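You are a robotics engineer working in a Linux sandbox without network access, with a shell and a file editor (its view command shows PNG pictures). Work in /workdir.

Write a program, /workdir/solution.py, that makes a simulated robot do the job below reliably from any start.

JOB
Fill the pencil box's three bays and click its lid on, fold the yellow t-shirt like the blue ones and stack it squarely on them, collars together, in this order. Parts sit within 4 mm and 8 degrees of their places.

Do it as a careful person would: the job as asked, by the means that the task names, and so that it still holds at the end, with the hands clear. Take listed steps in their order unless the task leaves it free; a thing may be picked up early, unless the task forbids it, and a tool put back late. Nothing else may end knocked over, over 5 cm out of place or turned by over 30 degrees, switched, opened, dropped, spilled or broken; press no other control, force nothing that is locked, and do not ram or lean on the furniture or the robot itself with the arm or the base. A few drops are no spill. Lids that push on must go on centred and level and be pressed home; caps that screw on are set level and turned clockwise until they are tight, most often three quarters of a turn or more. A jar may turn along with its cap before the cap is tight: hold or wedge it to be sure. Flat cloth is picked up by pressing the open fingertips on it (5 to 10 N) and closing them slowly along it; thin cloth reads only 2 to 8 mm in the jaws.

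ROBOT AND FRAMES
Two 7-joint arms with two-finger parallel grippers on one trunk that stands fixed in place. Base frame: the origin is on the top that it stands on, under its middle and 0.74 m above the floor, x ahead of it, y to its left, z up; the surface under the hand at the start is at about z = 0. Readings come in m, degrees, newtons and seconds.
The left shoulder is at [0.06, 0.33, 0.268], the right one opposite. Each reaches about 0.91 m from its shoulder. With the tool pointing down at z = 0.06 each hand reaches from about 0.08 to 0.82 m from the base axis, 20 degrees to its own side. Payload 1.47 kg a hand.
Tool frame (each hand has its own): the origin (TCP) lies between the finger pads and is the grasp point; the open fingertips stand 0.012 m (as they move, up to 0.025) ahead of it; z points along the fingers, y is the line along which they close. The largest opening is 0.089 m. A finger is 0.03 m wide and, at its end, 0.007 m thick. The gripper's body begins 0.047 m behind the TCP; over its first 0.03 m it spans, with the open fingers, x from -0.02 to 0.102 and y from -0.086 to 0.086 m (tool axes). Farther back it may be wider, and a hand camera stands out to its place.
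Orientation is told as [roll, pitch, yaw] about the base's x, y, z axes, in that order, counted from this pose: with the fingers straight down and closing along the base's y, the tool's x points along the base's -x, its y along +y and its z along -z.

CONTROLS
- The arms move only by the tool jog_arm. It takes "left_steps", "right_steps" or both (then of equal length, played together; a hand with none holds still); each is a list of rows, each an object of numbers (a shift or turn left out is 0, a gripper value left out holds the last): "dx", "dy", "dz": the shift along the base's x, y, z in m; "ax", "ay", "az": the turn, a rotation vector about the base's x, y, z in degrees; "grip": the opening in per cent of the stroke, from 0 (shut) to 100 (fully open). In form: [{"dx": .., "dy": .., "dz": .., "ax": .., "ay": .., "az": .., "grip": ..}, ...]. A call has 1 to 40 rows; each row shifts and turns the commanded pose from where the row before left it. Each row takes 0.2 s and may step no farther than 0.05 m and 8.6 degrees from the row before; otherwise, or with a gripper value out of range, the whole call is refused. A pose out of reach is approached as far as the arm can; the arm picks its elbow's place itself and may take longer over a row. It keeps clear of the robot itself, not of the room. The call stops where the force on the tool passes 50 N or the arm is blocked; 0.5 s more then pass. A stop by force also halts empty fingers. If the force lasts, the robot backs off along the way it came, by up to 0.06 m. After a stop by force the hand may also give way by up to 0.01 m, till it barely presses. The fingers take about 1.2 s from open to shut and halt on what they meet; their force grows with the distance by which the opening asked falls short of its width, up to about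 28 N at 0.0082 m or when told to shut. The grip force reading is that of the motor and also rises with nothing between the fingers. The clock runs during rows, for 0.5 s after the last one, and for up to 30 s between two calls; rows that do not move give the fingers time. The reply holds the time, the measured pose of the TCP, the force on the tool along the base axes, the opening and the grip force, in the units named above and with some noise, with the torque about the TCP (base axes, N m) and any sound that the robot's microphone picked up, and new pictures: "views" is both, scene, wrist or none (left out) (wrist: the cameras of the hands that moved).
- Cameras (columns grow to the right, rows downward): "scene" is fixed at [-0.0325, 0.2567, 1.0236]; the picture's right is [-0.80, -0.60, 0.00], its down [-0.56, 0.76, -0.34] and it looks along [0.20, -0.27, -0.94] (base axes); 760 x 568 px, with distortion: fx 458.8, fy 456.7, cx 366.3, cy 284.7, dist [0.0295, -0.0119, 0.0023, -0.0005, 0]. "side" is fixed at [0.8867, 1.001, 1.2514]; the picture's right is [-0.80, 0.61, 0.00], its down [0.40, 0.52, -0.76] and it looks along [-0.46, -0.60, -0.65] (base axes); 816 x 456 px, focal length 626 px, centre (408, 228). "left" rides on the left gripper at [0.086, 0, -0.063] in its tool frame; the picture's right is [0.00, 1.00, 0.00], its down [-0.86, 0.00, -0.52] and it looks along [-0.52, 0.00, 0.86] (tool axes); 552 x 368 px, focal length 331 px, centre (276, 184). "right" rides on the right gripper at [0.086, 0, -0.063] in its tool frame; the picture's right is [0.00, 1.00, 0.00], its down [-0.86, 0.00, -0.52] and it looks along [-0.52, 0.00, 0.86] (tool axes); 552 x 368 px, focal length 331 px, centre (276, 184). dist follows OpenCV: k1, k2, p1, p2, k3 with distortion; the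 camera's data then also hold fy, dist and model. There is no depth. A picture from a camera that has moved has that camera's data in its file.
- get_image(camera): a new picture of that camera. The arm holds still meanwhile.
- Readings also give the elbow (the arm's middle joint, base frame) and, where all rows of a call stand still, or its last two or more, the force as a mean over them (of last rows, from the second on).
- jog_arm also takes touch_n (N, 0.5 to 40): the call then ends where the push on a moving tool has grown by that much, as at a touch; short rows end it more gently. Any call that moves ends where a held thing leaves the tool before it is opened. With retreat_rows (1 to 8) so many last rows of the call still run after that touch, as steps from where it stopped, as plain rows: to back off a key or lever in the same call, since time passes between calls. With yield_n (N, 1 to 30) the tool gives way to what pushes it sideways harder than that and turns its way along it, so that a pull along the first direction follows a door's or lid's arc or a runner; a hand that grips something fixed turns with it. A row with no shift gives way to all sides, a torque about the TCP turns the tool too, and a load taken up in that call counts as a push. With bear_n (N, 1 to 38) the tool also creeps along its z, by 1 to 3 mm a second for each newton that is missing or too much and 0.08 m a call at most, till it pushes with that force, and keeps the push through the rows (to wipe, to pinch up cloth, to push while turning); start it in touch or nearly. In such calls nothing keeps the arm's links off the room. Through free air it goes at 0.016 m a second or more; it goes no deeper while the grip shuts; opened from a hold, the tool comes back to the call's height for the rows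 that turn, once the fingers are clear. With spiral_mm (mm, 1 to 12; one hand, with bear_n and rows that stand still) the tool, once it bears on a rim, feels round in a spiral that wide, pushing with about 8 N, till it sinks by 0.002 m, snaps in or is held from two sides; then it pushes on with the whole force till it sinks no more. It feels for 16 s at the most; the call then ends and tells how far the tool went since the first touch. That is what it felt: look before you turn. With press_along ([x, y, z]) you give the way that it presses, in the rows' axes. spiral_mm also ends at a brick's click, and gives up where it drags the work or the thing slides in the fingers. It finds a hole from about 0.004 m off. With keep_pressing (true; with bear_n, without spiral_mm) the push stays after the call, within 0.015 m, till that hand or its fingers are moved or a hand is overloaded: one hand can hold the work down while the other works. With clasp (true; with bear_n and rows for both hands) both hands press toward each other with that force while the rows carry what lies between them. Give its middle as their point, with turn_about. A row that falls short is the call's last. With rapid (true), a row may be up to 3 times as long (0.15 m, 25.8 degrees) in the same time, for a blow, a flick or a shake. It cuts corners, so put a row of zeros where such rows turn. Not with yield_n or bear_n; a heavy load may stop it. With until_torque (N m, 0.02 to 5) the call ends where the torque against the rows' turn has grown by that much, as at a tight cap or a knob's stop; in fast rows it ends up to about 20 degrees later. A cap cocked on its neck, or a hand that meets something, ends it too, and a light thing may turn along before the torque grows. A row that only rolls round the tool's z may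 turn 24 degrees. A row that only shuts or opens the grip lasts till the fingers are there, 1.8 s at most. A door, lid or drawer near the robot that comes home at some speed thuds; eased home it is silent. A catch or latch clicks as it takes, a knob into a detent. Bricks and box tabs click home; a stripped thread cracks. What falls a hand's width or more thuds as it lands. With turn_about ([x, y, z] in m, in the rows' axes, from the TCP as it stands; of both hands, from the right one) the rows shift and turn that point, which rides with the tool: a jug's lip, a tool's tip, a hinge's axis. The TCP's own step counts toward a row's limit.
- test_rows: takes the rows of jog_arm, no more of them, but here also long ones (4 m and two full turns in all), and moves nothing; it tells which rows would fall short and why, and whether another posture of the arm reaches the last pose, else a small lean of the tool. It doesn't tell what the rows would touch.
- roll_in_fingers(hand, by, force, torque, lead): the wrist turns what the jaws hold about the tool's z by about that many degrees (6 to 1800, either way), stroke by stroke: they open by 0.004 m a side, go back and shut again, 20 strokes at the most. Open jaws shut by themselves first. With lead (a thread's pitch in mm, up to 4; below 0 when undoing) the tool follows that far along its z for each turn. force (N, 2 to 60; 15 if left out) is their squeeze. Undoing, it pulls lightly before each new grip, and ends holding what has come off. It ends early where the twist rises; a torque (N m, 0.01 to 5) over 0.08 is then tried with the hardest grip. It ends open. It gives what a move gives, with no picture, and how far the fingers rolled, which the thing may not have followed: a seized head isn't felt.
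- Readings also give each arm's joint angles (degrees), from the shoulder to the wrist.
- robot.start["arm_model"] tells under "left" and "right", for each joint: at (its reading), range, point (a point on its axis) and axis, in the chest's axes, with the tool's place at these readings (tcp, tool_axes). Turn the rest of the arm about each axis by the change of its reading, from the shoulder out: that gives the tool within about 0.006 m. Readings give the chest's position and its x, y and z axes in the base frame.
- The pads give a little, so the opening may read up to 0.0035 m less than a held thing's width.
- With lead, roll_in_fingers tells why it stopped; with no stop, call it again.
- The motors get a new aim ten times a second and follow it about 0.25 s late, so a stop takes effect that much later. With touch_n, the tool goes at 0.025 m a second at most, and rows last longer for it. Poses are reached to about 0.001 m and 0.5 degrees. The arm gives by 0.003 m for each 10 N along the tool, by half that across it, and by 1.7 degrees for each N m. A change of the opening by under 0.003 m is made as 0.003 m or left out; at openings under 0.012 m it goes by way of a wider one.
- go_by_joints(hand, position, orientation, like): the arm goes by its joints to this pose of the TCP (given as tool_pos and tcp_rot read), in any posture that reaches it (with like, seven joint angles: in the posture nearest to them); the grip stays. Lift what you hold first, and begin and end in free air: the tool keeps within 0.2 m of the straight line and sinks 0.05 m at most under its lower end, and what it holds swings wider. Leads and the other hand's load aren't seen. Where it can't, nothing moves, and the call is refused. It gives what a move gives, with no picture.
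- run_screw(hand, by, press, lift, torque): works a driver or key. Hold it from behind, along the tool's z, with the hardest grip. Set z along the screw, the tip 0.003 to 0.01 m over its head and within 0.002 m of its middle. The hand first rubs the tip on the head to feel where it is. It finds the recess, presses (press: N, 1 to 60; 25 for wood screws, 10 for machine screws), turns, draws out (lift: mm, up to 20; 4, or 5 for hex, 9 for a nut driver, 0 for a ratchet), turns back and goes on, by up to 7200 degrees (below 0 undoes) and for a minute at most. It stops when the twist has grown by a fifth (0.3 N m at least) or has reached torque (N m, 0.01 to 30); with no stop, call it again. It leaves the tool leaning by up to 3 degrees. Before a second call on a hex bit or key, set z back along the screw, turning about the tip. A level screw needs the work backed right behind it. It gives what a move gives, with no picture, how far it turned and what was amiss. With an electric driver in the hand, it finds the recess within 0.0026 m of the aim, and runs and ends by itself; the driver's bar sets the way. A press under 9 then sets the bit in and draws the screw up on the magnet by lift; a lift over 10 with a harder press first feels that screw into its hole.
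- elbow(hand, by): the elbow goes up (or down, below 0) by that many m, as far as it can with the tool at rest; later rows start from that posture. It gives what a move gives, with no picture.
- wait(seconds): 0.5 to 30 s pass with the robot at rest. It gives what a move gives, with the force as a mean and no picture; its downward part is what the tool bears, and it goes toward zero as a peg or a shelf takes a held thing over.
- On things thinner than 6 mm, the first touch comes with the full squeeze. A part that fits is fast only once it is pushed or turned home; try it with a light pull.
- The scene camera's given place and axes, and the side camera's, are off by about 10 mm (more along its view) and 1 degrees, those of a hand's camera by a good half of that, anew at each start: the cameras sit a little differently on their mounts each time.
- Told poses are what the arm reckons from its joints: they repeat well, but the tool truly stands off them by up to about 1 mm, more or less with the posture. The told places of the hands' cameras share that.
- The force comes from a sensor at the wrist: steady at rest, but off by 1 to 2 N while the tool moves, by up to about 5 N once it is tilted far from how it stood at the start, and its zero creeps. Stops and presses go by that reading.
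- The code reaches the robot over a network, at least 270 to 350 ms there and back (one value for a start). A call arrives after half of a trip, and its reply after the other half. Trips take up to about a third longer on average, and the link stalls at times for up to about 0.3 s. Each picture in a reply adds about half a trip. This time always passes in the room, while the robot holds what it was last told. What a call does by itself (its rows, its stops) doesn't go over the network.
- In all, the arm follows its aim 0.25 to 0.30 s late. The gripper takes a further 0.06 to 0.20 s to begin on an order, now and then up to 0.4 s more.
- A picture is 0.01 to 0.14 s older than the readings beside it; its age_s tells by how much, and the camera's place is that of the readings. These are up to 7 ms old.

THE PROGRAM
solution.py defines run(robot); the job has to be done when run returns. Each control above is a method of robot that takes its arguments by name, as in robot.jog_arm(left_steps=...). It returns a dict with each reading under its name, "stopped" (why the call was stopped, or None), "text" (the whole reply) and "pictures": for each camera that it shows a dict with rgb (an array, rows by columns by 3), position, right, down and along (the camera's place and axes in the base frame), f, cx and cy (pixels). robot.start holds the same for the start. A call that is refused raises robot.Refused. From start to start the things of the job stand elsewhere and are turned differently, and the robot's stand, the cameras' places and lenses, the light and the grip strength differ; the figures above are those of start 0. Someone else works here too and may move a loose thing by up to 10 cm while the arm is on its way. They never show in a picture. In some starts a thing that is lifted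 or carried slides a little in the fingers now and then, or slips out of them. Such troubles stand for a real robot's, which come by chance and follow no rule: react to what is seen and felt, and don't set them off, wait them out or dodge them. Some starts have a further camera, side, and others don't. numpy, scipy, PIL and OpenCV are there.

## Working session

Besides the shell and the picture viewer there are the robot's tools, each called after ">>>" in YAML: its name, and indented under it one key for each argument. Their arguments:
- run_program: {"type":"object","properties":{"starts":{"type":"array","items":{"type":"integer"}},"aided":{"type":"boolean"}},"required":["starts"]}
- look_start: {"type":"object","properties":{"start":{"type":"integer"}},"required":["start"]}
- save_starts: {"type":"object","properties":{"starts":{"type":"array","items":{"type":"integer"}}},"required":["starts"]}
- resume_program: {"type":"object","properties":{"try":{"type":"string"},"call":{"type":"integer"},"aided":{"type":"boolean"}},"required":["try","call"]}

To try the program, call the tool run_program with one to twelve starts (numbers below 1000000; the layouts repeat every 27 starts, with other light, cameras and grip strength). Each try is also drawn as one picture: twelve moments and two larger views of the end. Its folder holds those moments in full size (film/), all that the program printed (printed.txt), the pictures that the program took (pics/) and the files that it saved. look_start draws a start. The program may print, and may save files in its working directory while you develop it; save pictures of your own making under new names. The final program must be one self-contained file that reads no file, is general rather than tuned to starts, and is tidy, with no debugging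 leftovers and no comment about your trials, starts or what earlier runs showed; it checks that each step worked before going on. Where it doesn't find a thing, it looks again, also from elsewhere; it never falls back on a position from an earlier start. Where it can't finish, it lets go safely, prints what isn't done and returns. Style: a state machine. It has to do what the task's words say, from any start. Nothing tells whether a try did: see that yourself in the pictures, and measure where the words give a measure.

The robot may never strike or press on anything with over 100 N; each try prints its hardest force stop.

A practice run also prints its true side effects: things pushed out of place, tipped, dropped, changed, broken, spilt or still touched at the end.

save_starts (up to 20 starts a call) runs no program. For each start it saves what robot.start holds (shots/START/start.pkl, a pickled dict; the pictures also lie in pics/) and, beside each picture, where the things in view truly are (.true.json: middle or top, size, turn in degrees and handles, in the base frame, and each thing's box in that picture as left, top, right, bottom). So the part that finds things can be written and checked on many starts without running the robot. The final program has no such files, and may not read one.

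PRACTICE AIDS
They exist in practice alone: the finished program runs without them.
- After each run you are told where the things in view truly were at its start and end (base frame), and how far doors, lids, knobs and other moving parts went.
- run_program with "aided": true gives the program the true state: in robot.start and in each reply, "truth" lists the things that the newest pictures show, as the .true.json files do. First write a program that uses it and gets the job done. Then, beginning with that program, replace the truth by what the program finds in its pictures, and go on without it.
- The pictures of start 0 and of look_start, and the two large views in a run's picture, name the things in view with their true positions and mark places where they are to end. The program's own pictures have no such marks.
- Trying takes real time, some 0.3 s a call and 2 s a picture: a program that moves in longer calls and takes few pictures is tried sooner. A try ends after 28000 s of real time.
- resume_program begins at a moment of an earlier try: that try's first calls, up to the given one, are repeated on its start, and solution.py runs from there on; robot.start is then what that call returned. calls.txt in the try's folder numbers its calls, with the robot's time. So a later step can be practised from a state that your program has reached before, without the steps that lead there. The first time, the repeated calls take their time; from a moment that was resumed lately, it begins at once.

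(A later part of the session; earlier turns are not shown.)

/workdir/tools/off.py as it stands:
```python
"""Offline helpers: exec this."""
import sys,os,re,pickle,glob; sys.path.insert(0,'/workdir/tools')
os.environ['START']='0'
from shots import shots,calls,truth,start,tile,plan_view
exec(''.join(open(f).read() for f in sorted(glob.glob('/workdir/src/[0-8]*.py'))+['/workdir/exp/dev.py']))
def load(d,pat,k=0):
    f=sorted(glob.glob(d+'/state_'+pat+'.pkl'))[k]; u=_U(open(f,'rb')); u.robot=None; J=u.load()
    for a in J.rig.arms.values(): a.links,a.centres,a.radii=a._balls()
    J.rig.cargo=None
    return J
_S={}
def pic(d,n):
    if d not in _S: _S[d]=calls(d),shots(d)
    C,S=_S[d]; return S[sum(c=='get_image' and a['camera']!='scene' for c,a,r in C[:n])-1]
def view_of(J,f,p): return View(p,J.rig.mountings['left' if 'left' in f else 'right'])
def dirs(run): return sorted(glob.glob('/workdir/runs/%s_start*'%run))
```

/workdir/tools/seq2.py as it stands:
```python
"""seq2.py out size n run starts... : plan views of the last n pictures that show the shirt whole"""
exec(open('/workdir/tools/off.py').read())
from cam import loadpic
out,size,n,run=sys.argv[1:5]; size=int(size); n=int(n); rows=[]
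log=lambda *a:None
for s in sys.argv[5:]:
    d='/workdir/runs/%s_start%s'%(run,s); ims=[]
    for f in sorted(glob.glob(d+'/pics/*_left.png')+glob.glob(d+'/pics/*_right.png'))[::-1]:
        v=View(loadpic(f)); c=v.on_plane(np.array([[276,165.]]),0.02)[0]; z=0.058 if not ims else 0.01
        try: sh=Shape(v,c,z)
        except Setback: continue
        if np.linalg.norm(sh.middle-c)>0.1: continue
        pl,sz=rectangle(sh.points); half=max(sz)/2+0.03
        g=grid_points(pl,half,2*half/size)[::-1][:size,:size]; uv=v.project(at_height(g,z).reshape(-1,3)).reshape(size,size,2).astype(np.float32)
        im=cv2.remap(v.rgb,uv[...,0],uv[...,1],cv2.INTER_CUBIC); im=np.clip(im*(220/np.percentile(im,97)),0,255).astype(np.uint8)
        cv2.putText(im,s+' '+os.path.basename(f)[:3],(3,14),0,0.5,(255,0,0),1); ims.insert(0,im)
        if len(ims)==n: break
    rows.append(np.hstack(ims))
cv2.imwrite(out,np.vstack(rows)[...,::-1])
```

View /workdir/view/a.png

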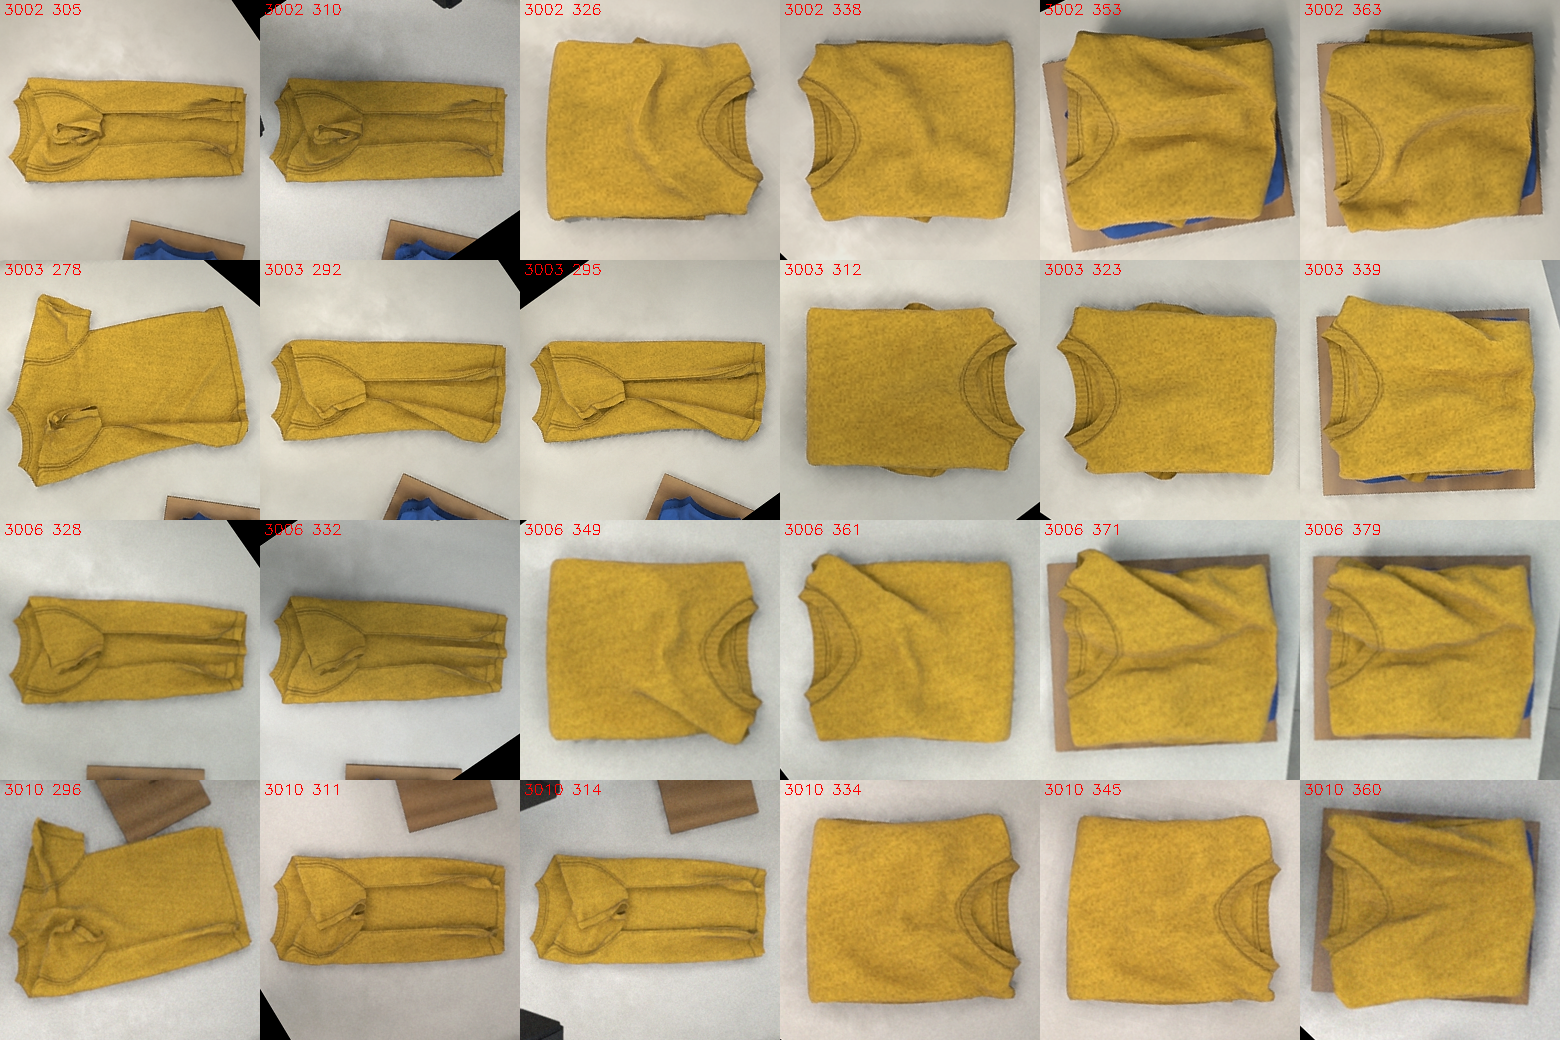

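```bash
cd /workdir && ls -t exp | head -70 | paste -sd' '; grep -il "pat\b\|def pat\|wipe\|wiggle" exp/*.py; ls -d runs/0[0-3]* | sed 's/_start.*//' | uniq -c | awk '{printf "%s:%s ",substr($2,6),$1}'; ls *.md *.txt 2>/dev/null; tail -32 runs/038_start3006/calls.txt | paste -sd' '
```

```text
dev.py dbg.py r68.py r67.py drop.py roll.py r66b.py r66.py side.py v22.py c5.py cb.py c4.py c3.py c2.py c1.py e7.py e6.py p1.py e5.py cl.py e4.py e3.py e2.py e1.py
exp/e3.py
exp/e4.py
exp/e5.py
003:1 004:1 005:4 006:11 007:12 008:12 009:12 010:1 011:1 012:12 013:1 014:1 015:1 016:1 017:12 018:12 019:12 020:12 021:12 022:12 023:12 024:12 025:1 026:1 027:1 028:12 029:12 030:4 031:12 032:12 033:1 034:1 035:1 036:1 037:12 038:12 297 599.2 s go_by_joints 298 601.7 s go_by_joints 299 602.7 s jog_arm 300 603.1 s get_image 301 607.5 s go_by_joints 302 608.6 s jog_arm 303 610.3 s jog_arm 304 613.6 s jog_arm 305 615.2 s jog_arm 306 617.6 s go_by_joints 307 618.7 s jog_arm 308 619.0 s get_image 309 621.0 s go_by_joints 310 622.0 s jog_arm 311 622.4 s get_image 312 627.2 s go_by_joints 313 628.9 s jog_arm 314 630.4 s jog_arm 315 632.3 s jog_arm 316 636.2 s jog_arm 317 637.9 s jog_arm 318 639.6 s jog_arm 319 641.9 s go_by_joints 320 643.7 s jog_arm 321 644.1 s get_image 322 646.8 s go_by_joints 323 649.1 s jog_arm 324 650.4 s jog_arm 325 654.1 s jog_arm 326 656.2 s go_by_joints 327 658.5 s jog_arm 328 658.8 s get_image
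```

```bash
cd /workdir && grep -i -n "pat\b\|def pat\|wipe\|wiggle" exp/e[345].py | cut -c1-200 | head; cat exp/cb.py | head -40; cat exp/c5.py | head -40; cat exp/v22.py | head -30
```

```text
exp/e3.py:17:    def path(sg,turn):
exp/e4.py:20:    def path(sg,turn):
exp/e5.py:56:    def path(p,sg,turn):
MOCK='START' in os.environ
_ps=plan_strokes
def plan_strokes(rig,strokes,hands=HANDS):
    plans=_ps(rig,strokes,hands)
    log('PLANS',[(p.hand[0],round(float(p.cost),1),int(np.degrees(wrap(angle_of(p.poses[1][1][:,1])+np.pi/2-k.ridge,np.pi))),[int(np.degrees(np.arccos(min(1,-a[2,2])))) for _,a in p.poses[2:-1]]) for p,k in zip(plans,strokes)]); return plans
def survey(robot):
    rig=Rig(robot); scene=View(robot.start['pictures']['scene'])
    board=find_board(scene); bench=find_bench([scene],Place(board.out((-0.2,-0.27)),board.angle))
    A=np.radians(135 if wrap(bench.angle)>0 else -135); u=bench.into((0,0))[0]
    bench=Place(-turn2(A)@[0.39+round((u-0.39)/0.05)*0.05,0.365 if A>0 else 0.265],A)
    u,v=heading(bench.angle),heading(bench.angle+np.pi/2)
    rig.walls=[(u,u@bench.out((-0.165,0))),(-v,-v@bench.out((0,0.81))),(-u,-u@bench.out((1.33,0)))]
    for h in HANDS: rig.mountings[h]=fit_fingers([View(robot.start['pictures'][h])])[0]
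    L=Laundry(rig,bench,scene.blobs('shirt',0.03,step=0.004)[0].mean(0))
    return rig,bench,L
def centred(L):
    shape=L.see_spread(); F=L.frame
    tips=[shape.tip(F,(1,0.1*s),COLLAR*(1,s),0.05) for s in (1,-1)]; log('COLLAR',tips,'area',shape.area,'cuffs',[shape.tip(F,(0.25,s),CUFF*(1,s),0.13) for s in (1,-1)])
    ok=min(t[0] for t in tips)>0.41
    if ok: L.frame=Place(F.xy,F.angle+angle_of(tips[0]+tips[1]))
    return shape,ok
def tr(f):
    try: return f()
    except Setback as e:
        log('SETBACK',e); return f()

_carry=Laundry.carry
def carry(self,plans,first,last,step=0.048):
    reply = self.rig.jog(self.rig.rows({plan.hand: plan.poses[first:last] for plan in plans}, step), most=16, views='both')
    unhindered(reply)
Laundry.carry=carry
np.set_printoptions(precision=3,suppress=True,legacy='1.25')
STEPWISE=[False]
def carry(self,plans,first,last,step=0.048):
    n=len(plans[0].poses); idx=list(range(n))[first:last]
    parts=[idx[:3]]+[[i] for i in idx[3:-3]]+[idx[-3:]] if STEPWISE[0] and len(idx)>6 else [idx]
    for part in parts:
        unhindered(self.rig.jog(self.rig.rows({plan.hand: [plan.poses[i] for i in part] for plan in plans}, step), most=16, views='both'))
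Laundry.carry=carry
np.set_printoptions(precision=3,suppress=True,legacy='1.25')
WAYS=[((-0.21,0.15),(-0.08,0.25),(-0.05,0.32)),((-0.2,0.14),(-0.06,0.22),(0.06,0.22),(-0.03,0.32)),((-0.2,0.14),(-0.05,0.24),(0.03,0.25),(-0.02,0.295)),
      ((-0.21,0.15),(-0.06,0.25),(0.0,0.27),(0.0,0.37),(-0.09,0.325)),((-0.29,0.15),(-0.13,0.3),(0.01,0.39),(-0.09,0.325))]
def flat(L):
    shape,ok=centred(L); F=L.frame; x,y=F.into(shape.edge).T
    sh=[x[np.abs(y-s*0.1)<0.005].max() for s in (1,-1)]; log('SHOULDERS',np.array(sh),L.bed.into(F.xy),np.degrees(wrap(F.angle-L.bed.angle)))
    return shape,ok and min(sh)>0.388
@guarded
def run(robot):
    rig,bench,L=survey(robot); k=ORDER.index(START) if START in ORDER else 0
    L.look_at_pile(bench.out((0.97,0.195)))
    tr(L.fetch); tr(L.spread)
    shape,ok=flat(L)
    for V in (k%4,4):
        log('FLAP',V); STEPWISE[0]=V<4
        try: L.open_flap(shape,WAYS[V])
        except Setback as e: log('SETBACK',e)
        STEPWISE[0]=False
        shape,ok=flat(L)
        if ok: break
    def again(): return L.see(L.frame.out(SHIRT*1.04-(0.01,0)),0.53)
    for side in (1,-1):
        if side<0:
            shape=again(); L.frame=shape.aligned(L.frame,shape.flank(L.frame,-1,0.02,0.1)+0.155)
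        trail=(0.0,0.018)[k//4%2 if k<8 else k%2]
        try: L.fold_side(shape,side,trail)
        except Setback as e: log('SETBACK',e); L.fold_side(again(),side,trail)
    try: L.fold_half(k not in (0,3,5,6,8,10))
    except Setback as e: log('SETBACK',e); L.fold_half(True)
    for n in range(3):
        if tr(L.line_up): break
    tr(lambda:L.stack((0.024,0.037)[k//3%2]))
    L.see_packet(PILE_HEIGHT); log('ONPILE',L.pile.into(L.frame.xy),np.degrees(wrap(L.frame.angle-L.pile.angle)))
ORDER=[1,33,23,4,11,5,0,21,22,12,13,26]
_k=ORDER.index(START) if START in ORDER else 0
CLIMB=[[(0.13,0.1),(0.04,0.07)],[(0.13,0.085),(0.06,0.066)],[(0.13,0.1),(0.0,0.1)]][_k%3]
TOW_LEAN=0.75 if _k in(3,4,5) else 0.5
SQUARE_ENOUGH=0.012
Job.STATES['square_up']=(3,3,'square_up')
_tug=Laundry.tug; _t=[0]
def tug(self):
    _t[0]+=1
    if _t[0]<3: _tug(self)
Laundry.tug=tug
log('VARIANT',CLIMB,TOW_LEAN)
```

```bash
cd /workdir && python3 - <<'EOF'
import re,glob,collections
T=collections.defaultdict(list)
for d in glob.glob('/workdir/runs/037_*'):
    S=re.findall(r'STATE (\w+) \d+ call \d+ real (\d+)',open(d+'/log.txt').read()); t=collections.Counter()
    for (n,a),(m,b) in zip(S,S[1:]): t[n]+=int(b)-int(a)
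    for n in t: T[n].append(t[n])
import numpy as np
print({n:int(np.median(v)) for n,v in T.items()})
T=collections.defaultdict(list)
for d in glob.glob('/workdir/runs/032_*'):
    S=re.findall(r'STATE (\w+) \d+ call \d+ real (\d+)',open(d+'/log.txt').read()); t=collections.Counter()
    for (n,a),(m,b) in zip(S,S[1:]): t[n]+=int(b)-int(a)
    for n in t: T[n].append(t[n])
print({n:int(np.median(v)) for n,v in T.items()})
EOF
rm -f view/a.png; python3 tools/seq2.py /tmp/a1.png 190 4 038 3000 3001 3004 3005; python3 tools/seq2.py /tmp/a2.png 190 4 038 3007 3008 3009 3011; python3 -c "
import cv2,numpy as np
cv2.imwrite('/workdir/view/a.png',np.hstack([cv2.imread('/tmp/a%d.png'%i) for i in (1,2)]))"
```

```text
{'survey': 7, 'overview': 27, 'calibrate': 73, 'fill': 287, 'check_bays': 10, 'cover': 79, 'press': 28, 'find_pile': 20, 'fetch': 560, 'spread': 637, 'smooth': 631, 'fold_sides': 867, 'fold_half': 540, 'line_up': 236, 'stack': 310, 'inspect': 11}
{'survey': 5, 'overview': 28, 'calibrate': 76, 'fill': 267, 'check_bays': 11, 'cover': 93, 'press': 28, 'find_pile': 23, 'fetch': 580, 'spread': 459, 'smooth': 413, 'fold_sides': 518, 'fold_half': 274, 'line_up': 128, 'stack': 156, 'square_up': 100}
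```

View /workdir/view/a.png

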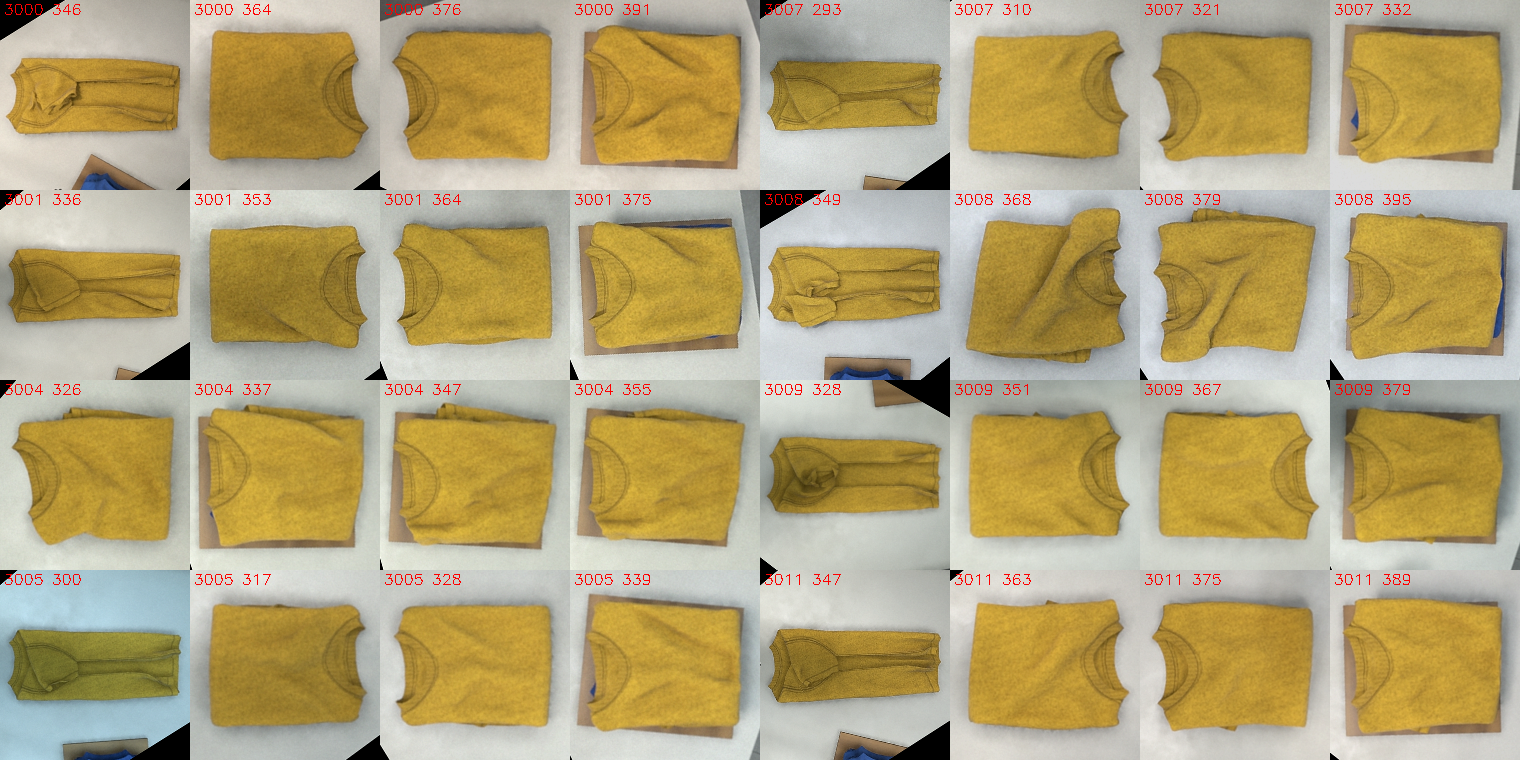

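```bash
cd /workdir; ls; wc -l src/*.py solution.py; cat src/[0-8]*.py | cmp - solution.py && echo same
```

```text
b.sh
bench.pkl
body.pkl
exp
pics
runs
shots
solution.py
src
src_021
src_bak22
src_bak24
src_bak28
src_bak32
src_bak38
start0
tools
view
    99 src/00_head.py
    59 src/05_things.py
   108 src/10_view.py
   546 src/20_arm.py
    57 src/22_look.py
   178 src/25_stroke.py
    77 src/30_room.py
   123 src/32_box.py
    60 src/34_items.py
   417 src/40_desk.py
   140 src/50_shape.py
    94 src/55_folds.py
   182 src/60_laundry.py
   197 src/70_job.py
  2337 solution.py
  4674 total
same
```

```bash
cd /workdir; cat src/60_laundry.py
```

```text
# ---------------------------------------------------------------- folding and stacking the yellow shirt

class Laundry:
    """Knows where the yellow shirt and the pile lie, and works on the shirt.

    The shirt is folded on the bed: a stretch of the bench that both hands reach. Where the robot stands between the bed
    and the pile, the folded shirt passes through a gate between the mast and an arm's column."""

    def __init__(self, rig, heap):
        self.rig, self.middle = rig, heap
        self.bench = self.gate = self.bed = self.pile = self.frame = self.size = self.stray = self.excess = None

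    def choose_bed(self, bench):
        self.bench = bench
        mast, column = bench.into((0, 0))[0], self.rig.arms["right"].shoulder[:2]
        self.gate = Place(column * 0.43, angle_of(column) + np.pi / 2) if mast > BENCH[1, 0] / 2 else None
        away, back, angle = (-0.51, 0.55, -15) if self.gate else (0.585, 0.535, 188)
        self.frame = self.bed = Place(bench.out((mast + away, back)), bench.angle + np.radians(angle))

    # looking

    def see(self, outline, distance, z=0.004):
        """The shirt's shape, expected within an outline; looked for from other places if it doesn't show whole."""
        shape, points = None, at_height(outline, z)
        for slant in SLANTS:
            try:
                shape = Shape(look(self.rig, points, distance, slant=slant), points.mean(0), z)
                self.middle = shape.middle
                if shape.whole:
                    break
            except Setback:
                self.middle = find_heap(self.rig.picture("scene"), self.middle)
            points, distance = points + at_height(self.middle, z) - points.mean(0), min(distance + 0.08, 0.56)
        if not shape:
            raise Setback("the yellow shirt is nowhere to be seen")
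        return shape

    def see_spread(self):
        return self.see(self.frame.out(SHIRT * 1.04 - (0.01, 0)), 0.53)

    def see_packet(self, ground):
        """Look at the folded shirt. Its frame is now at its middle, headed toward the collar."""
        shape = self.see(ring(self.frame.xy, 0.165), 0.36, ground + 0.012)
        self.frame, self.size = shape.packet(self.frame)
        self.stray, self.excess = shape.stray(self.frame)
        return shape

    def set_pile(self, pile):
        self.pile = pile
        self.rig.heaps["pile"] = (*at_height(pile.out([(-0.06, 0), (0.06, 0)]), -0.1), 0.17)

    def look_at_pile(self, near):
        """A picture that shows the whole pile near a point, or None."""
        for slant in SLANTS[:1] + SLANTS:
            view = look(self.rig, ring(near, 0.17, PILE_HEIGHT), 0.36, slant=slant)
            points = blue_cloth(view, near)
            if points is None:
                break
            if pile := pile_place(points):
                self.set_pile(pile)
                return view
            near = points.mean(0)
        return None

    def find_pile(self, bench):
        """Look where the scene camera shows blue cloth, and then along the bench. Gives a picture of the pile."""
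        hints = [points.mean(0) for points in self.rig.picture("scene").blobs("blue", PILE_HEIGHT, step=0.004) if len(points) > 1200]
        for near in hints + list(bench.out(list(product((1.0, 0.6, 0.2), (0.2, 0.55))))):
            with suppress(Refusal):
                if view := self.look_at_pile(near):
                    return view
        raise Setback("the blue shirts are nowhere to be seen")

    # handling

    def work(self, strokes, halts=()):
        action = Action(self.rig, strokes).approach()
        action.pinch(0.027)
        action.carry(0.027, halts=halts)

    def fetch(self):
        """Drag the heap to the middle of the bed, turned so that each hand has one of its ends. False if it is there already."""
        shape = self.see(ring(self.middle, 0.16), 0.38, 0.02)
        via, goal, turn = ((0.21, -0.02), (0.33, 0.09), 0.0) if self.gate else ((0.282, 0.133), (0.26, 0), -1.05)
        via, goal = self.bed.out([via, goal])
        self.rig.heaps["shirt"] = heap_capsule(shape.middle)
        if np.linalg.norm(shape.middle - goal) < 0.07:
            return False
        left = min(np.linalg.norm(shape.middle - goal) / np.linalg.norm(via - goal), 1)
        way = [(goal + (via - goal) * left, 0.03, 0.0, UPRIGHT), (goal, 0.03, turn * left, UPRIGHT)]
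        action = Action(self.rig, [Stroke(shape.middle, self.bench.angle + 0.35, way, 1.5, height=0.03, hover=0.11)]).approach()
        action.descend(0.06, (0.02, 0.0))
        action.shut([grip_row(0.0)])
        action.carry(0.06, step=0.03, trailing=0)
        self.middle, self.rig.heaps["shirt"] = goal, heap_capsule(goal)
        return True

    def spread(self):
        """Open the heap out by the two corners that lie farthest apart: the cuffs."""
        corners = self.see(ring(self.middle, 0.16), 0.38).corners()
        if len(corners) < 2:
            raise Setback("the heap shows no corners to take it by")
        ends = max(product(corners, repeat=2), key=lambda pair: np.linalg.norm(pair[0].xy - pair[1].xy))
        ends = sorted(ends, key=lambda end: -self.bed.into(end.xy)[1])
        self.work([spreading(end, side, self.bed) for end, side in zip(ends, SIDES)])
        self.rig.heaps.pop("shirt", None)
        self.frame = self.bed

    def lift_by_hem(self, shape, high):
        frame = self.frame
        fold = min(shape.tip(frame, (1, 0), (0.3, 0), 0.07)[0], frame.into(self.bed.out((0.39, 0)))[0])
        corners = [shape.hem_corner(frame, side) for side in SIDES]
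        self.work(hem_lift(frame, corners, fold, self.bed, HIGH_LIFT if high else LOW_LIFT), () if high else (1, 2, 3, 4))
        self.frame = self.bed

    def fold_side(self):
        """Fold in what stands out at one side. False if both sides are in."""
        shape = self.see_spread()
        self.frame = frame = shape.aligned(self.frame)
        for side in SIDES:
            corners = (shape.hem_corner(frame, side), 0.006), (shape.cuff_corner(frame, side), 0.035)
            if strokes := [side_fold(frame, point, trail) for point, trail in corners if point[1] * side > 0.1 + 0.05 * point[0]]:
                self.work(strokes)
                return True
        return False

    def fold_half(self):
        shape = self.see(self.frame.out(list(product((-0.02, 0.45), (-0.12, 0.12)))), 0.45, 0.008)
        self.frame = frame = shape.aligned(self.frame)
        line = shape.collar(frame)[:, 0].mean() - 0.245
        self.work([half_fold(frame, shape.shoulder_corner(frame, side), line) for side in SIDES])
        self.frame = Place(frame.out((line - 0.035, 0)), frame.angle + np.pi)

    def line_up(self):
        """Slide the folded shirt to where the way onto the pile begins. False if it is there already."""
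        lane, distance = (self.gate, 0.24) if self.gate else (self.pile, 0.3)
        goal = Place(lane.out((distance, 0)), lane.angle)
        turn = wrap(goal.angle - self.frame.angle)
        if abs(turn) < 0.1 and np.linalg.norm(goal.xy - self.frame.xy) < 0.018:
            return False
        way = [(goal.out((-0.03, 0)), 0.01, turn, None)]
        action = Action(self.rig, [Stroke(self.frame.out((-0.03, 0)), self.frame.angle, way, 0.8, height=0.01)]).approach()
        action.descend(WIDE_OPEN, (0.02, 0.003, -0.008))
        action.slide(4)
        self.frame = goal
        return True

    def stack(self):
        action = Action(self.rig, [towing(self.frame, self.size[0], self.pile, self.gate)]).approach()
        action.scoop(heading(self.frame.angle))
        action.carry(0.04, step=0.035)
        self.frame = self.pile

    def misfit(self):
        """Look at the shirt on the pile. Gives how far its corners are from lying square and centred, at the most."""
        points = blue_cloth(self.see_packet(PILE_HEIGHT).view, self.pile.xy)
        if points is not None:
            bounds = np.percentile(self.pile.into(points), [1, 99], axis=0)
            self.set_pile(Place(self.pile.out((bounds - np.clip(bounds, -PILE_SIZE / 2, PILE_SIZE / 2)).sum(0)), self.pile.angle))
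        corners = SQUARE * self.size / 2
        return np.abs(self.pile.into(self.frame.out(corners)) - corners).max()

    def reaches_pile(self):
        return (np.abs(self.pile.into(self.frame.out((0.03 - self.size[0] / 2, 0)))) < PILE_SIZE / 2 + (0.0, 0.02)).all()

    def tug(self):
        for stroke in tugging(self.frame, self.size, self.pile):
            with suppress(Refusal):
                action = Action(self.rig, [stroke]).approach()
                break
        else:
            raise Refusal("no hand reaches the shirt's rim")
        action.pinch(0.045, 5)
        action.carry(0.04, step=0.025)
        self.frame = self.pile

    def tuck(self):
        action = Action(self.rig, [tucking(self.frame, self.stray, self.excess)]).approach()
        action.descend(0.0, [0.012])
        unhindered(action.follow(range(3, action.last + 1), 0.015))
```

```bash
cd /workdir; cat src/55_folds.py; cat src/70_job.py
```

```text
# ---------------------------------------------------------------- the strokes that fold a shirt
# The fingers open before the last waypoint of each, so that the cloth runs out of them and lies down flat.

# Ways up for the hem, as (distance past the fold in the shirt's top, height). The low one leaves the sleeves lying.
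LOW_LIFT = [(-0.2, 0.14), (-0.05, 0.24), (0.03, 0.25), (-0.02, 0.305)]
HIGH_LIFT = [(-0.29, 0.15), (-0.13, 0.3), (0.01, 0.39), (-0.09, 0.325)]
BITE = 0.026  # how much of the folded edge the fingers take


def spreading(cuff, side, bed):
    """Lift a cuff's corner till the shirt hangs free, then lay the shirt down on the bed, hem first."""
    inward = bed.angle - side * np.pi / 2
    turn, start = wrap(inward - cuff.angle), cuff.out((0.019, 0))
    track = [(bed.out((x, side * y)), z, turn, UPRIGHT) for x, y, z in
             ((0.04, 0.217, 0.41), (0.075, 0.232, 0.32), (0.21, 0.232, 0.17), (0.345, 0.232, 0.014), (0.345, 0.24, 0.02))]
    return Stroke(start, cuff.angle + np.pi / 2, [((2 * start + track[0][0]) / 3, 0.28, turn / 2, UPRIGHT)] + track, 0.5, hover=0.12)


def hem_lift(frame, corners, fold, bed, way):
    """Hang the shirt up by its hem, so that its top falls flat, and lay it back on the bed."""
    half = np.linalg.norm(corners[0] - corners[1]) / 2
    strokes = []
    for (x, y), side in zip(corners, SIDES):
        up = [(frame.out((fold + dx, y)), z) for dx, z in way]
        down = [(bed.out((to, side * (half + out))), z) for to, out, z in
                ((0.21, 0, 0.26), (0.11, 0, 0.15), (0.045, 0, 0.06), (0.018, 0, 0.012), (0, 0.015, 0.014))]
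        strokes.append(Stroke(frame.out((x, y)), frame.angle + side * 0.7, [(*point, 0.0, UPRIGHT) for point in up + down], 0.35))
    return strokes


def arch(frame, start, end, rise, lean, last_height, trail):
    """Waypoints that swing a point of the cloth over a fold line; the fingers come to point back at the fold."""
    start, end = frame.out([start, end])
    half, back = np.linalg.norm(start - end) / 2, unit(start - end)
    return [(start + (end - start) * f, 0.012 + (last_height - 0.012) * f + half * rise * h, 0.0, back * lean * f)
            for f, h in ((0.2, 0.65), (0.5, 1.0), (0.8, 0.6), (1.0, 0.0))] + [(end - back * trail, last_height + 0.002, 0.0, back * lean)]


def side_fold(frame, point, trail):
    """Fold a point of the shirt's side over the crease, which runs a little inward toward the hem."""
    side = np.sign(point[1])
    crease = Place((0, side * 0.088), side * 0.04)
    end = crease.out(crease.into(point) * (1, -1))
    return Stroke(frame.out(point), frame.angle + side * 0.1, arch(frame, point, end, 0.75, 0.8, 0.014 + 0.022 * point[0], trail),
                  0.25 + point[0])


def half_fold(frame, point, line):
    """Take a shoulder over a line to the hem, and so much farther that the fold is drawn tight and the sleeves stay inside."""
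    (x, y), drag = point, 0.085
    way = arch(frame, (x + drag, y), (2 * line - x + drag, y), 0.65, 0.6, 0.024, 0.035)
    way[0] = frame.out((x + 0.015, y)), 0.17, 0.0, UPRIGHT
    return Stroke(frame.out(point), frame.angle + np.pi / 2, way, lean=heading(frame.angle - np.pi / 2) * 0.35 * np.sign(y))


def towing(frame, length, pile, gate):
    """Draw the folded shirt by its folded edge up onto the pile, from the collars' end; if there is a gate, through that.

    The trailing end lags in a bend, so the hand swings wide and turns a little farther than the shirt is to."""
    turn, ahead, back = wrap(pile.angle - frame.angle), heading(frame.angle) * 0.3, heading(pile.angle) * 0.75
    start = frame.out((BITE - SCOOP - length / 2, 0))
    way = [(start, 0.055, 0.0, ahead)]
    if gate:
        turn, ramp = turn + 0.15, Place(pile.out((-0.09, 0)), pile.angle + 0.13)
        way += [(gate.out((0.02, 0)), 0.1, 0.0, ahead), ((gate.out((-0.1, 0)) + ramp.out((0.26, 0))) / 2, 0.12, turn / 2, ahead),
                (ramp.out((0.19, 0)), 0.12, turn, back), (ramp.out((0.09, 0)), 0.11, turn, back)]
    else:
        turn += 0.06
        way += [(pile.out((x, 0)), 0.11, turn, back) for x in (0.13, 0.0)]
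    way += [(pile.out((x - length / 2, 0)), PILE_HEIGHT + z, turn, back) for x, z in ((0.021, 0.018), (-0.004, 0.022))]
    return Stroke(start, frame.angle + np.pi / 2, way, 0.0)


def tugging(frame, size, pile):
    """Ways to draw the folded shirt square on the pile, by the points of its rim that have farthest to go outward."""
    rim, normals = outline_points(SQUARE * (size / 2 - 0.022), 0.045)
    ways = frame.into(pile.out(rim)) - rim
    usable = (normals[:, 0] < 0.5) & (np.abs(pile.into(frame.out(rim))) < PILE_SIZE / 2 - 0.015).all(1)
    merit = (ways * normals).sum(1) + np.linalg.norm(ways, axis=1) / 2
    turn, height = wrap(pile.angle - frame.angle), PILE_HEIGHT + 0.018
    for k in np.argsort(-merit - usable)[:4]:
        if merit[k] > 0:
            way = [(pile.out(rim[k] + normals[k] * out), height, turn, UPRIGHT) for out in (0.0, 0.016)]
            yield Stroke(frame.out(rim[k]), frame.angle + angle_of(normals[k]) + np.pi / 2, way, 0.2, height=PILE_HEIGHT + 0.004)


def tucking(frame, point, excess):
    """Push in, with the flat of the shut fingers, a point that sticks out of the stacked shirt's flank."""
    outward = np.array([0, np.sign(point[1])])
    start, end = frame.out([point + outward * 0.018, point - outward * (excess + 0.006)])
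    way = [(spot, PILE_HEIGHT + 0.003, 0.0, UPRIGHT) for spot in (start, end, start)]
    return Stroke(start, frame.angle, way, 0.15, height=PILE_HEIGHT + 0.02)


# ---------------------------------------------------------------- the state machine

MISREADINGS = (ValueError, LookupError, TypeError, cv2.error)  # what a fit raises where a picture shows too little


class Job:
    """Each state is a method that does or checks one step and gives the name of the next state."""
    GOALS = ["fill the pencil box", "click its lid on", "fold the yellow t-shirt", "stack it squarely on the blue ones"]
    # For each state: the goal that it serves, how often it may be entered, and the state that follows a setback in it.
    STATES = {"survey": (0, 3, "survey"),
              "overview": (0, 36, "overview"),
              "calibrate": (0, 3, "overview"),
              "fill": (0, 44, "overview"),
              "check_bays": (0, 12, "overview"),
              "cover": (1, 10, "overview"),
              "find_lid": (1, 4, "find_lid"),
              "press": (1, 6, "find_lid"),
              "find_pile": (2, 2, "find_pile"),
              "fetch": (2, 6, "fetch"),
              "spread": (2, 5, "spread"),
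              "smooth": (2, 8, "smooth"),
              "fold_sides": (2, 10, "fold_sides"),
              "fold_half": (2, 4, "fold_sides"),
              "line_up": (3, 9, "line_up"),
              "stack": (3, 4, "inspect"),
              "inspect": (3, 14, "inspect"),
              "square_up": (3, 4, "inspect"),
              "tuck_in": (3, 3, "inspect")}

    def __init__(self, robot):
        self.rig = Rig(robot)
        self.visits = Counter()
        self.desk = self.laundry = None

    def run(self):
        state, trouble = "survey", "the step has no effect"
        while state != "done":
            goal, limit, fallback = self.STATES[state]
            self.visits[state] += 1
            if self.visits[state] > limit:
                print("Not done: %s (%s: %s)." % ("; ".join(self.GOALS[goal:]), state, trouble))
                break
            try:
                state = getattr(self, state)()
            except (Setback, *MISREADINGS) as setback:
                state, trouble = fallback, setback
                self.make_safe()

    def make_safe(self):
        """Put down what is held, and take the hands off the work."""
        for step in ([self.desk.set_down] if self.desk else []) + [self.rig.lift_off]:
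            with suppress(Setback):
                step()

    # the room

    def survey(self):
        rig = self.rig
        for hand in HANDS:
            if self.visits["survey"] > 1:
                rig.shift(hand, (rig.arms[hand].shoulder + (0.25, 0, 0.05) - rig.pose(hand)[0]) / 2)
            rig.grip(hand, WIDE_OPEN)
            rig.mountings[hand] = fit_fingers([rig.picture(hand)])[0]
        scene = rig.picture("scene")
        board, heap = find_board(scene), find_heap(scene, None)
        if not board or heap is None:
            raise Setback("the scene camera does not show the work")
        bench = find_bench([scene], Place(board.out((-0.2, -0.27)), board.angle))
        rig.walls, rig.heaps["shirt"] = walls_round(bench), heap_capsule(heap)
        self.desk, self.laundry = Desk(rig, bench, board), Laundry(rig, heap)
        return "overview"

    def refit_bench(self, views):
        self.desk.bench = find_bench(views, self.desk.bench)
        self.rig.walls = walls_round(self.desk.bench)

    def overview(self):
        """Find the school things: at first, once the hands' cameras are calibrated, and whenever they may have moved."""
        desk = self.desk
        desk.search({item.name for item in ITEMS + [LID]} - desk.seated | (set() if desk.box else {"pencil box"}))
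        self.refit_bench([desk.overview])
        return "fill" if len(desk.hands) == 2 or desk.hands and self.visits["calibrate"] > 1 else "calibrate"

    def calibrate(self):
        for hand in HANDS:
            if hand not in self.desk.hands:
                self.desk.calibrate(hand)
        return "overview"

    # the pencil box

    def fill(self):
        item = next((item for item in ITEMS if item.name not in self.desk.seated), None)
        if not item:
            return "check_bays"
        hand = self.desk.put_on_box(item)
        if not hand:
            return "overview"
        if not self.desk.lies_down(hand, item):
            raise Setback("the %s does not lie down in its bay" % item.name)
        self.desk.seated.add(item.name)
        return "fill"

    def check_bays(self):
        if self.desk.is_covered():
            self.desk.make_room(LID)
            return "overview"
        self.desk.seated -= self.desk.misplaced()
        return "cover" if len(self.desk.seated) == len(ITEMS) else "fill"

    def cover(self):
        self.desk.closed = False
        return "press" if self.desk.put_on_box(LID) else "overview"

    def find_lid(self):
        self.desk.search([LID.name])
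        return "press" if same_place(self.desk.places[LID.name], self.desk.box, 0.008, 8) else "overview"

    def press(self):
        """The lid is home if it has clicked and is down, or if it is down from end to end."""
        self.desk.closed, self.rig.heard, down = True, "", []
        for along in (0.0, 0.04, -0.04):
            down.append(abs(self.desk.press_lid(along) - CLOSED_HEIGHT) < 0.0025)
            if down[-1] and "snap" in self.rig.heard:
                return "find_pile"
        return "find_pile" if all(down) else "cover"

    # the shirt

    def find_pile(self):
        self.refit_bench([self.desk.overview, self.laundry.find_pile(self.desk.bench)])
        self.laundry.choose_bed(self.desk.bench)
        return "fetch"

    def fetch(self):
        return "fetch" if self.laundry.fetch() else "spread"

    def spread(self):
        self.laundry.spread()
        return "smooth"

    def smooth(self):
        laundry = self.laundry
        shape = laundry.see_spread()
        laundry.frame = shape.body(laundry.frame)
        if not shape.is_spread(laundry.frame):
            return "spread"
        if shape.is_flat(shape.aligned(laundry.frame)):
            return "fold_sides"
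        laundry.lift_by_hem(shape, high=self.visits["smooth"] > 1)
        return "smooth"

    def fold_sides(self):
        return "fold_sides" if self.laundry.fold_side() else "fold_half"

    def fold_half(self):
        self.laundry.fold_half()
        return "line_up"

    def line_up(self):
        laundry = self.laundry
        laundry.look_at_pile(laundry.pile.xy)
        laundry.see_packet(0.0)
        return "line_up" if laundry.line_up() else "stack"

    def stack(self):
        self.laundry.stack()
        return "inspect"

    def inspect(self):
        """Measure the shirt on the pile, and mend what is not well within the limits while there are tries left."""
        laundry = self.laundry
        misfit = laundry.misfit()
        if misfit > EDGE_LIMIT and not laundry.reaches_pile():
            return "line_up"
        for state, share in (("square_up", misfit / EDGE_LIMIT), ("tuck_in", laundry.excess / STRAY_LIMIT)):
            if share > 0.7 and self.visits[state] < self.STATES[state][1]:
                return state
        faults = {"is not folded to their size": np.abs(laundry.size - PILE_SIZE).max() > EDGE_LIMIT,
                  "does not lie square": misfit > EDGE_LIMIT, "a part of it sticks out": laundry.excess > STRAY_LIMIT}
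        faults = " and ".join(fault for fault, found in faults.items() if found)
        print("Not done: the yellow t-shirt lies on the blue ones, but %s." % faults if faults else "Done.")
        return "done"

    def square_up(self):
        self.laundry.tug()
        return "inspect"

    def tuck_in(self):
        self.laundry.tuck()
        return "inspect"


def run(robot):
    Job(robot).run()
```

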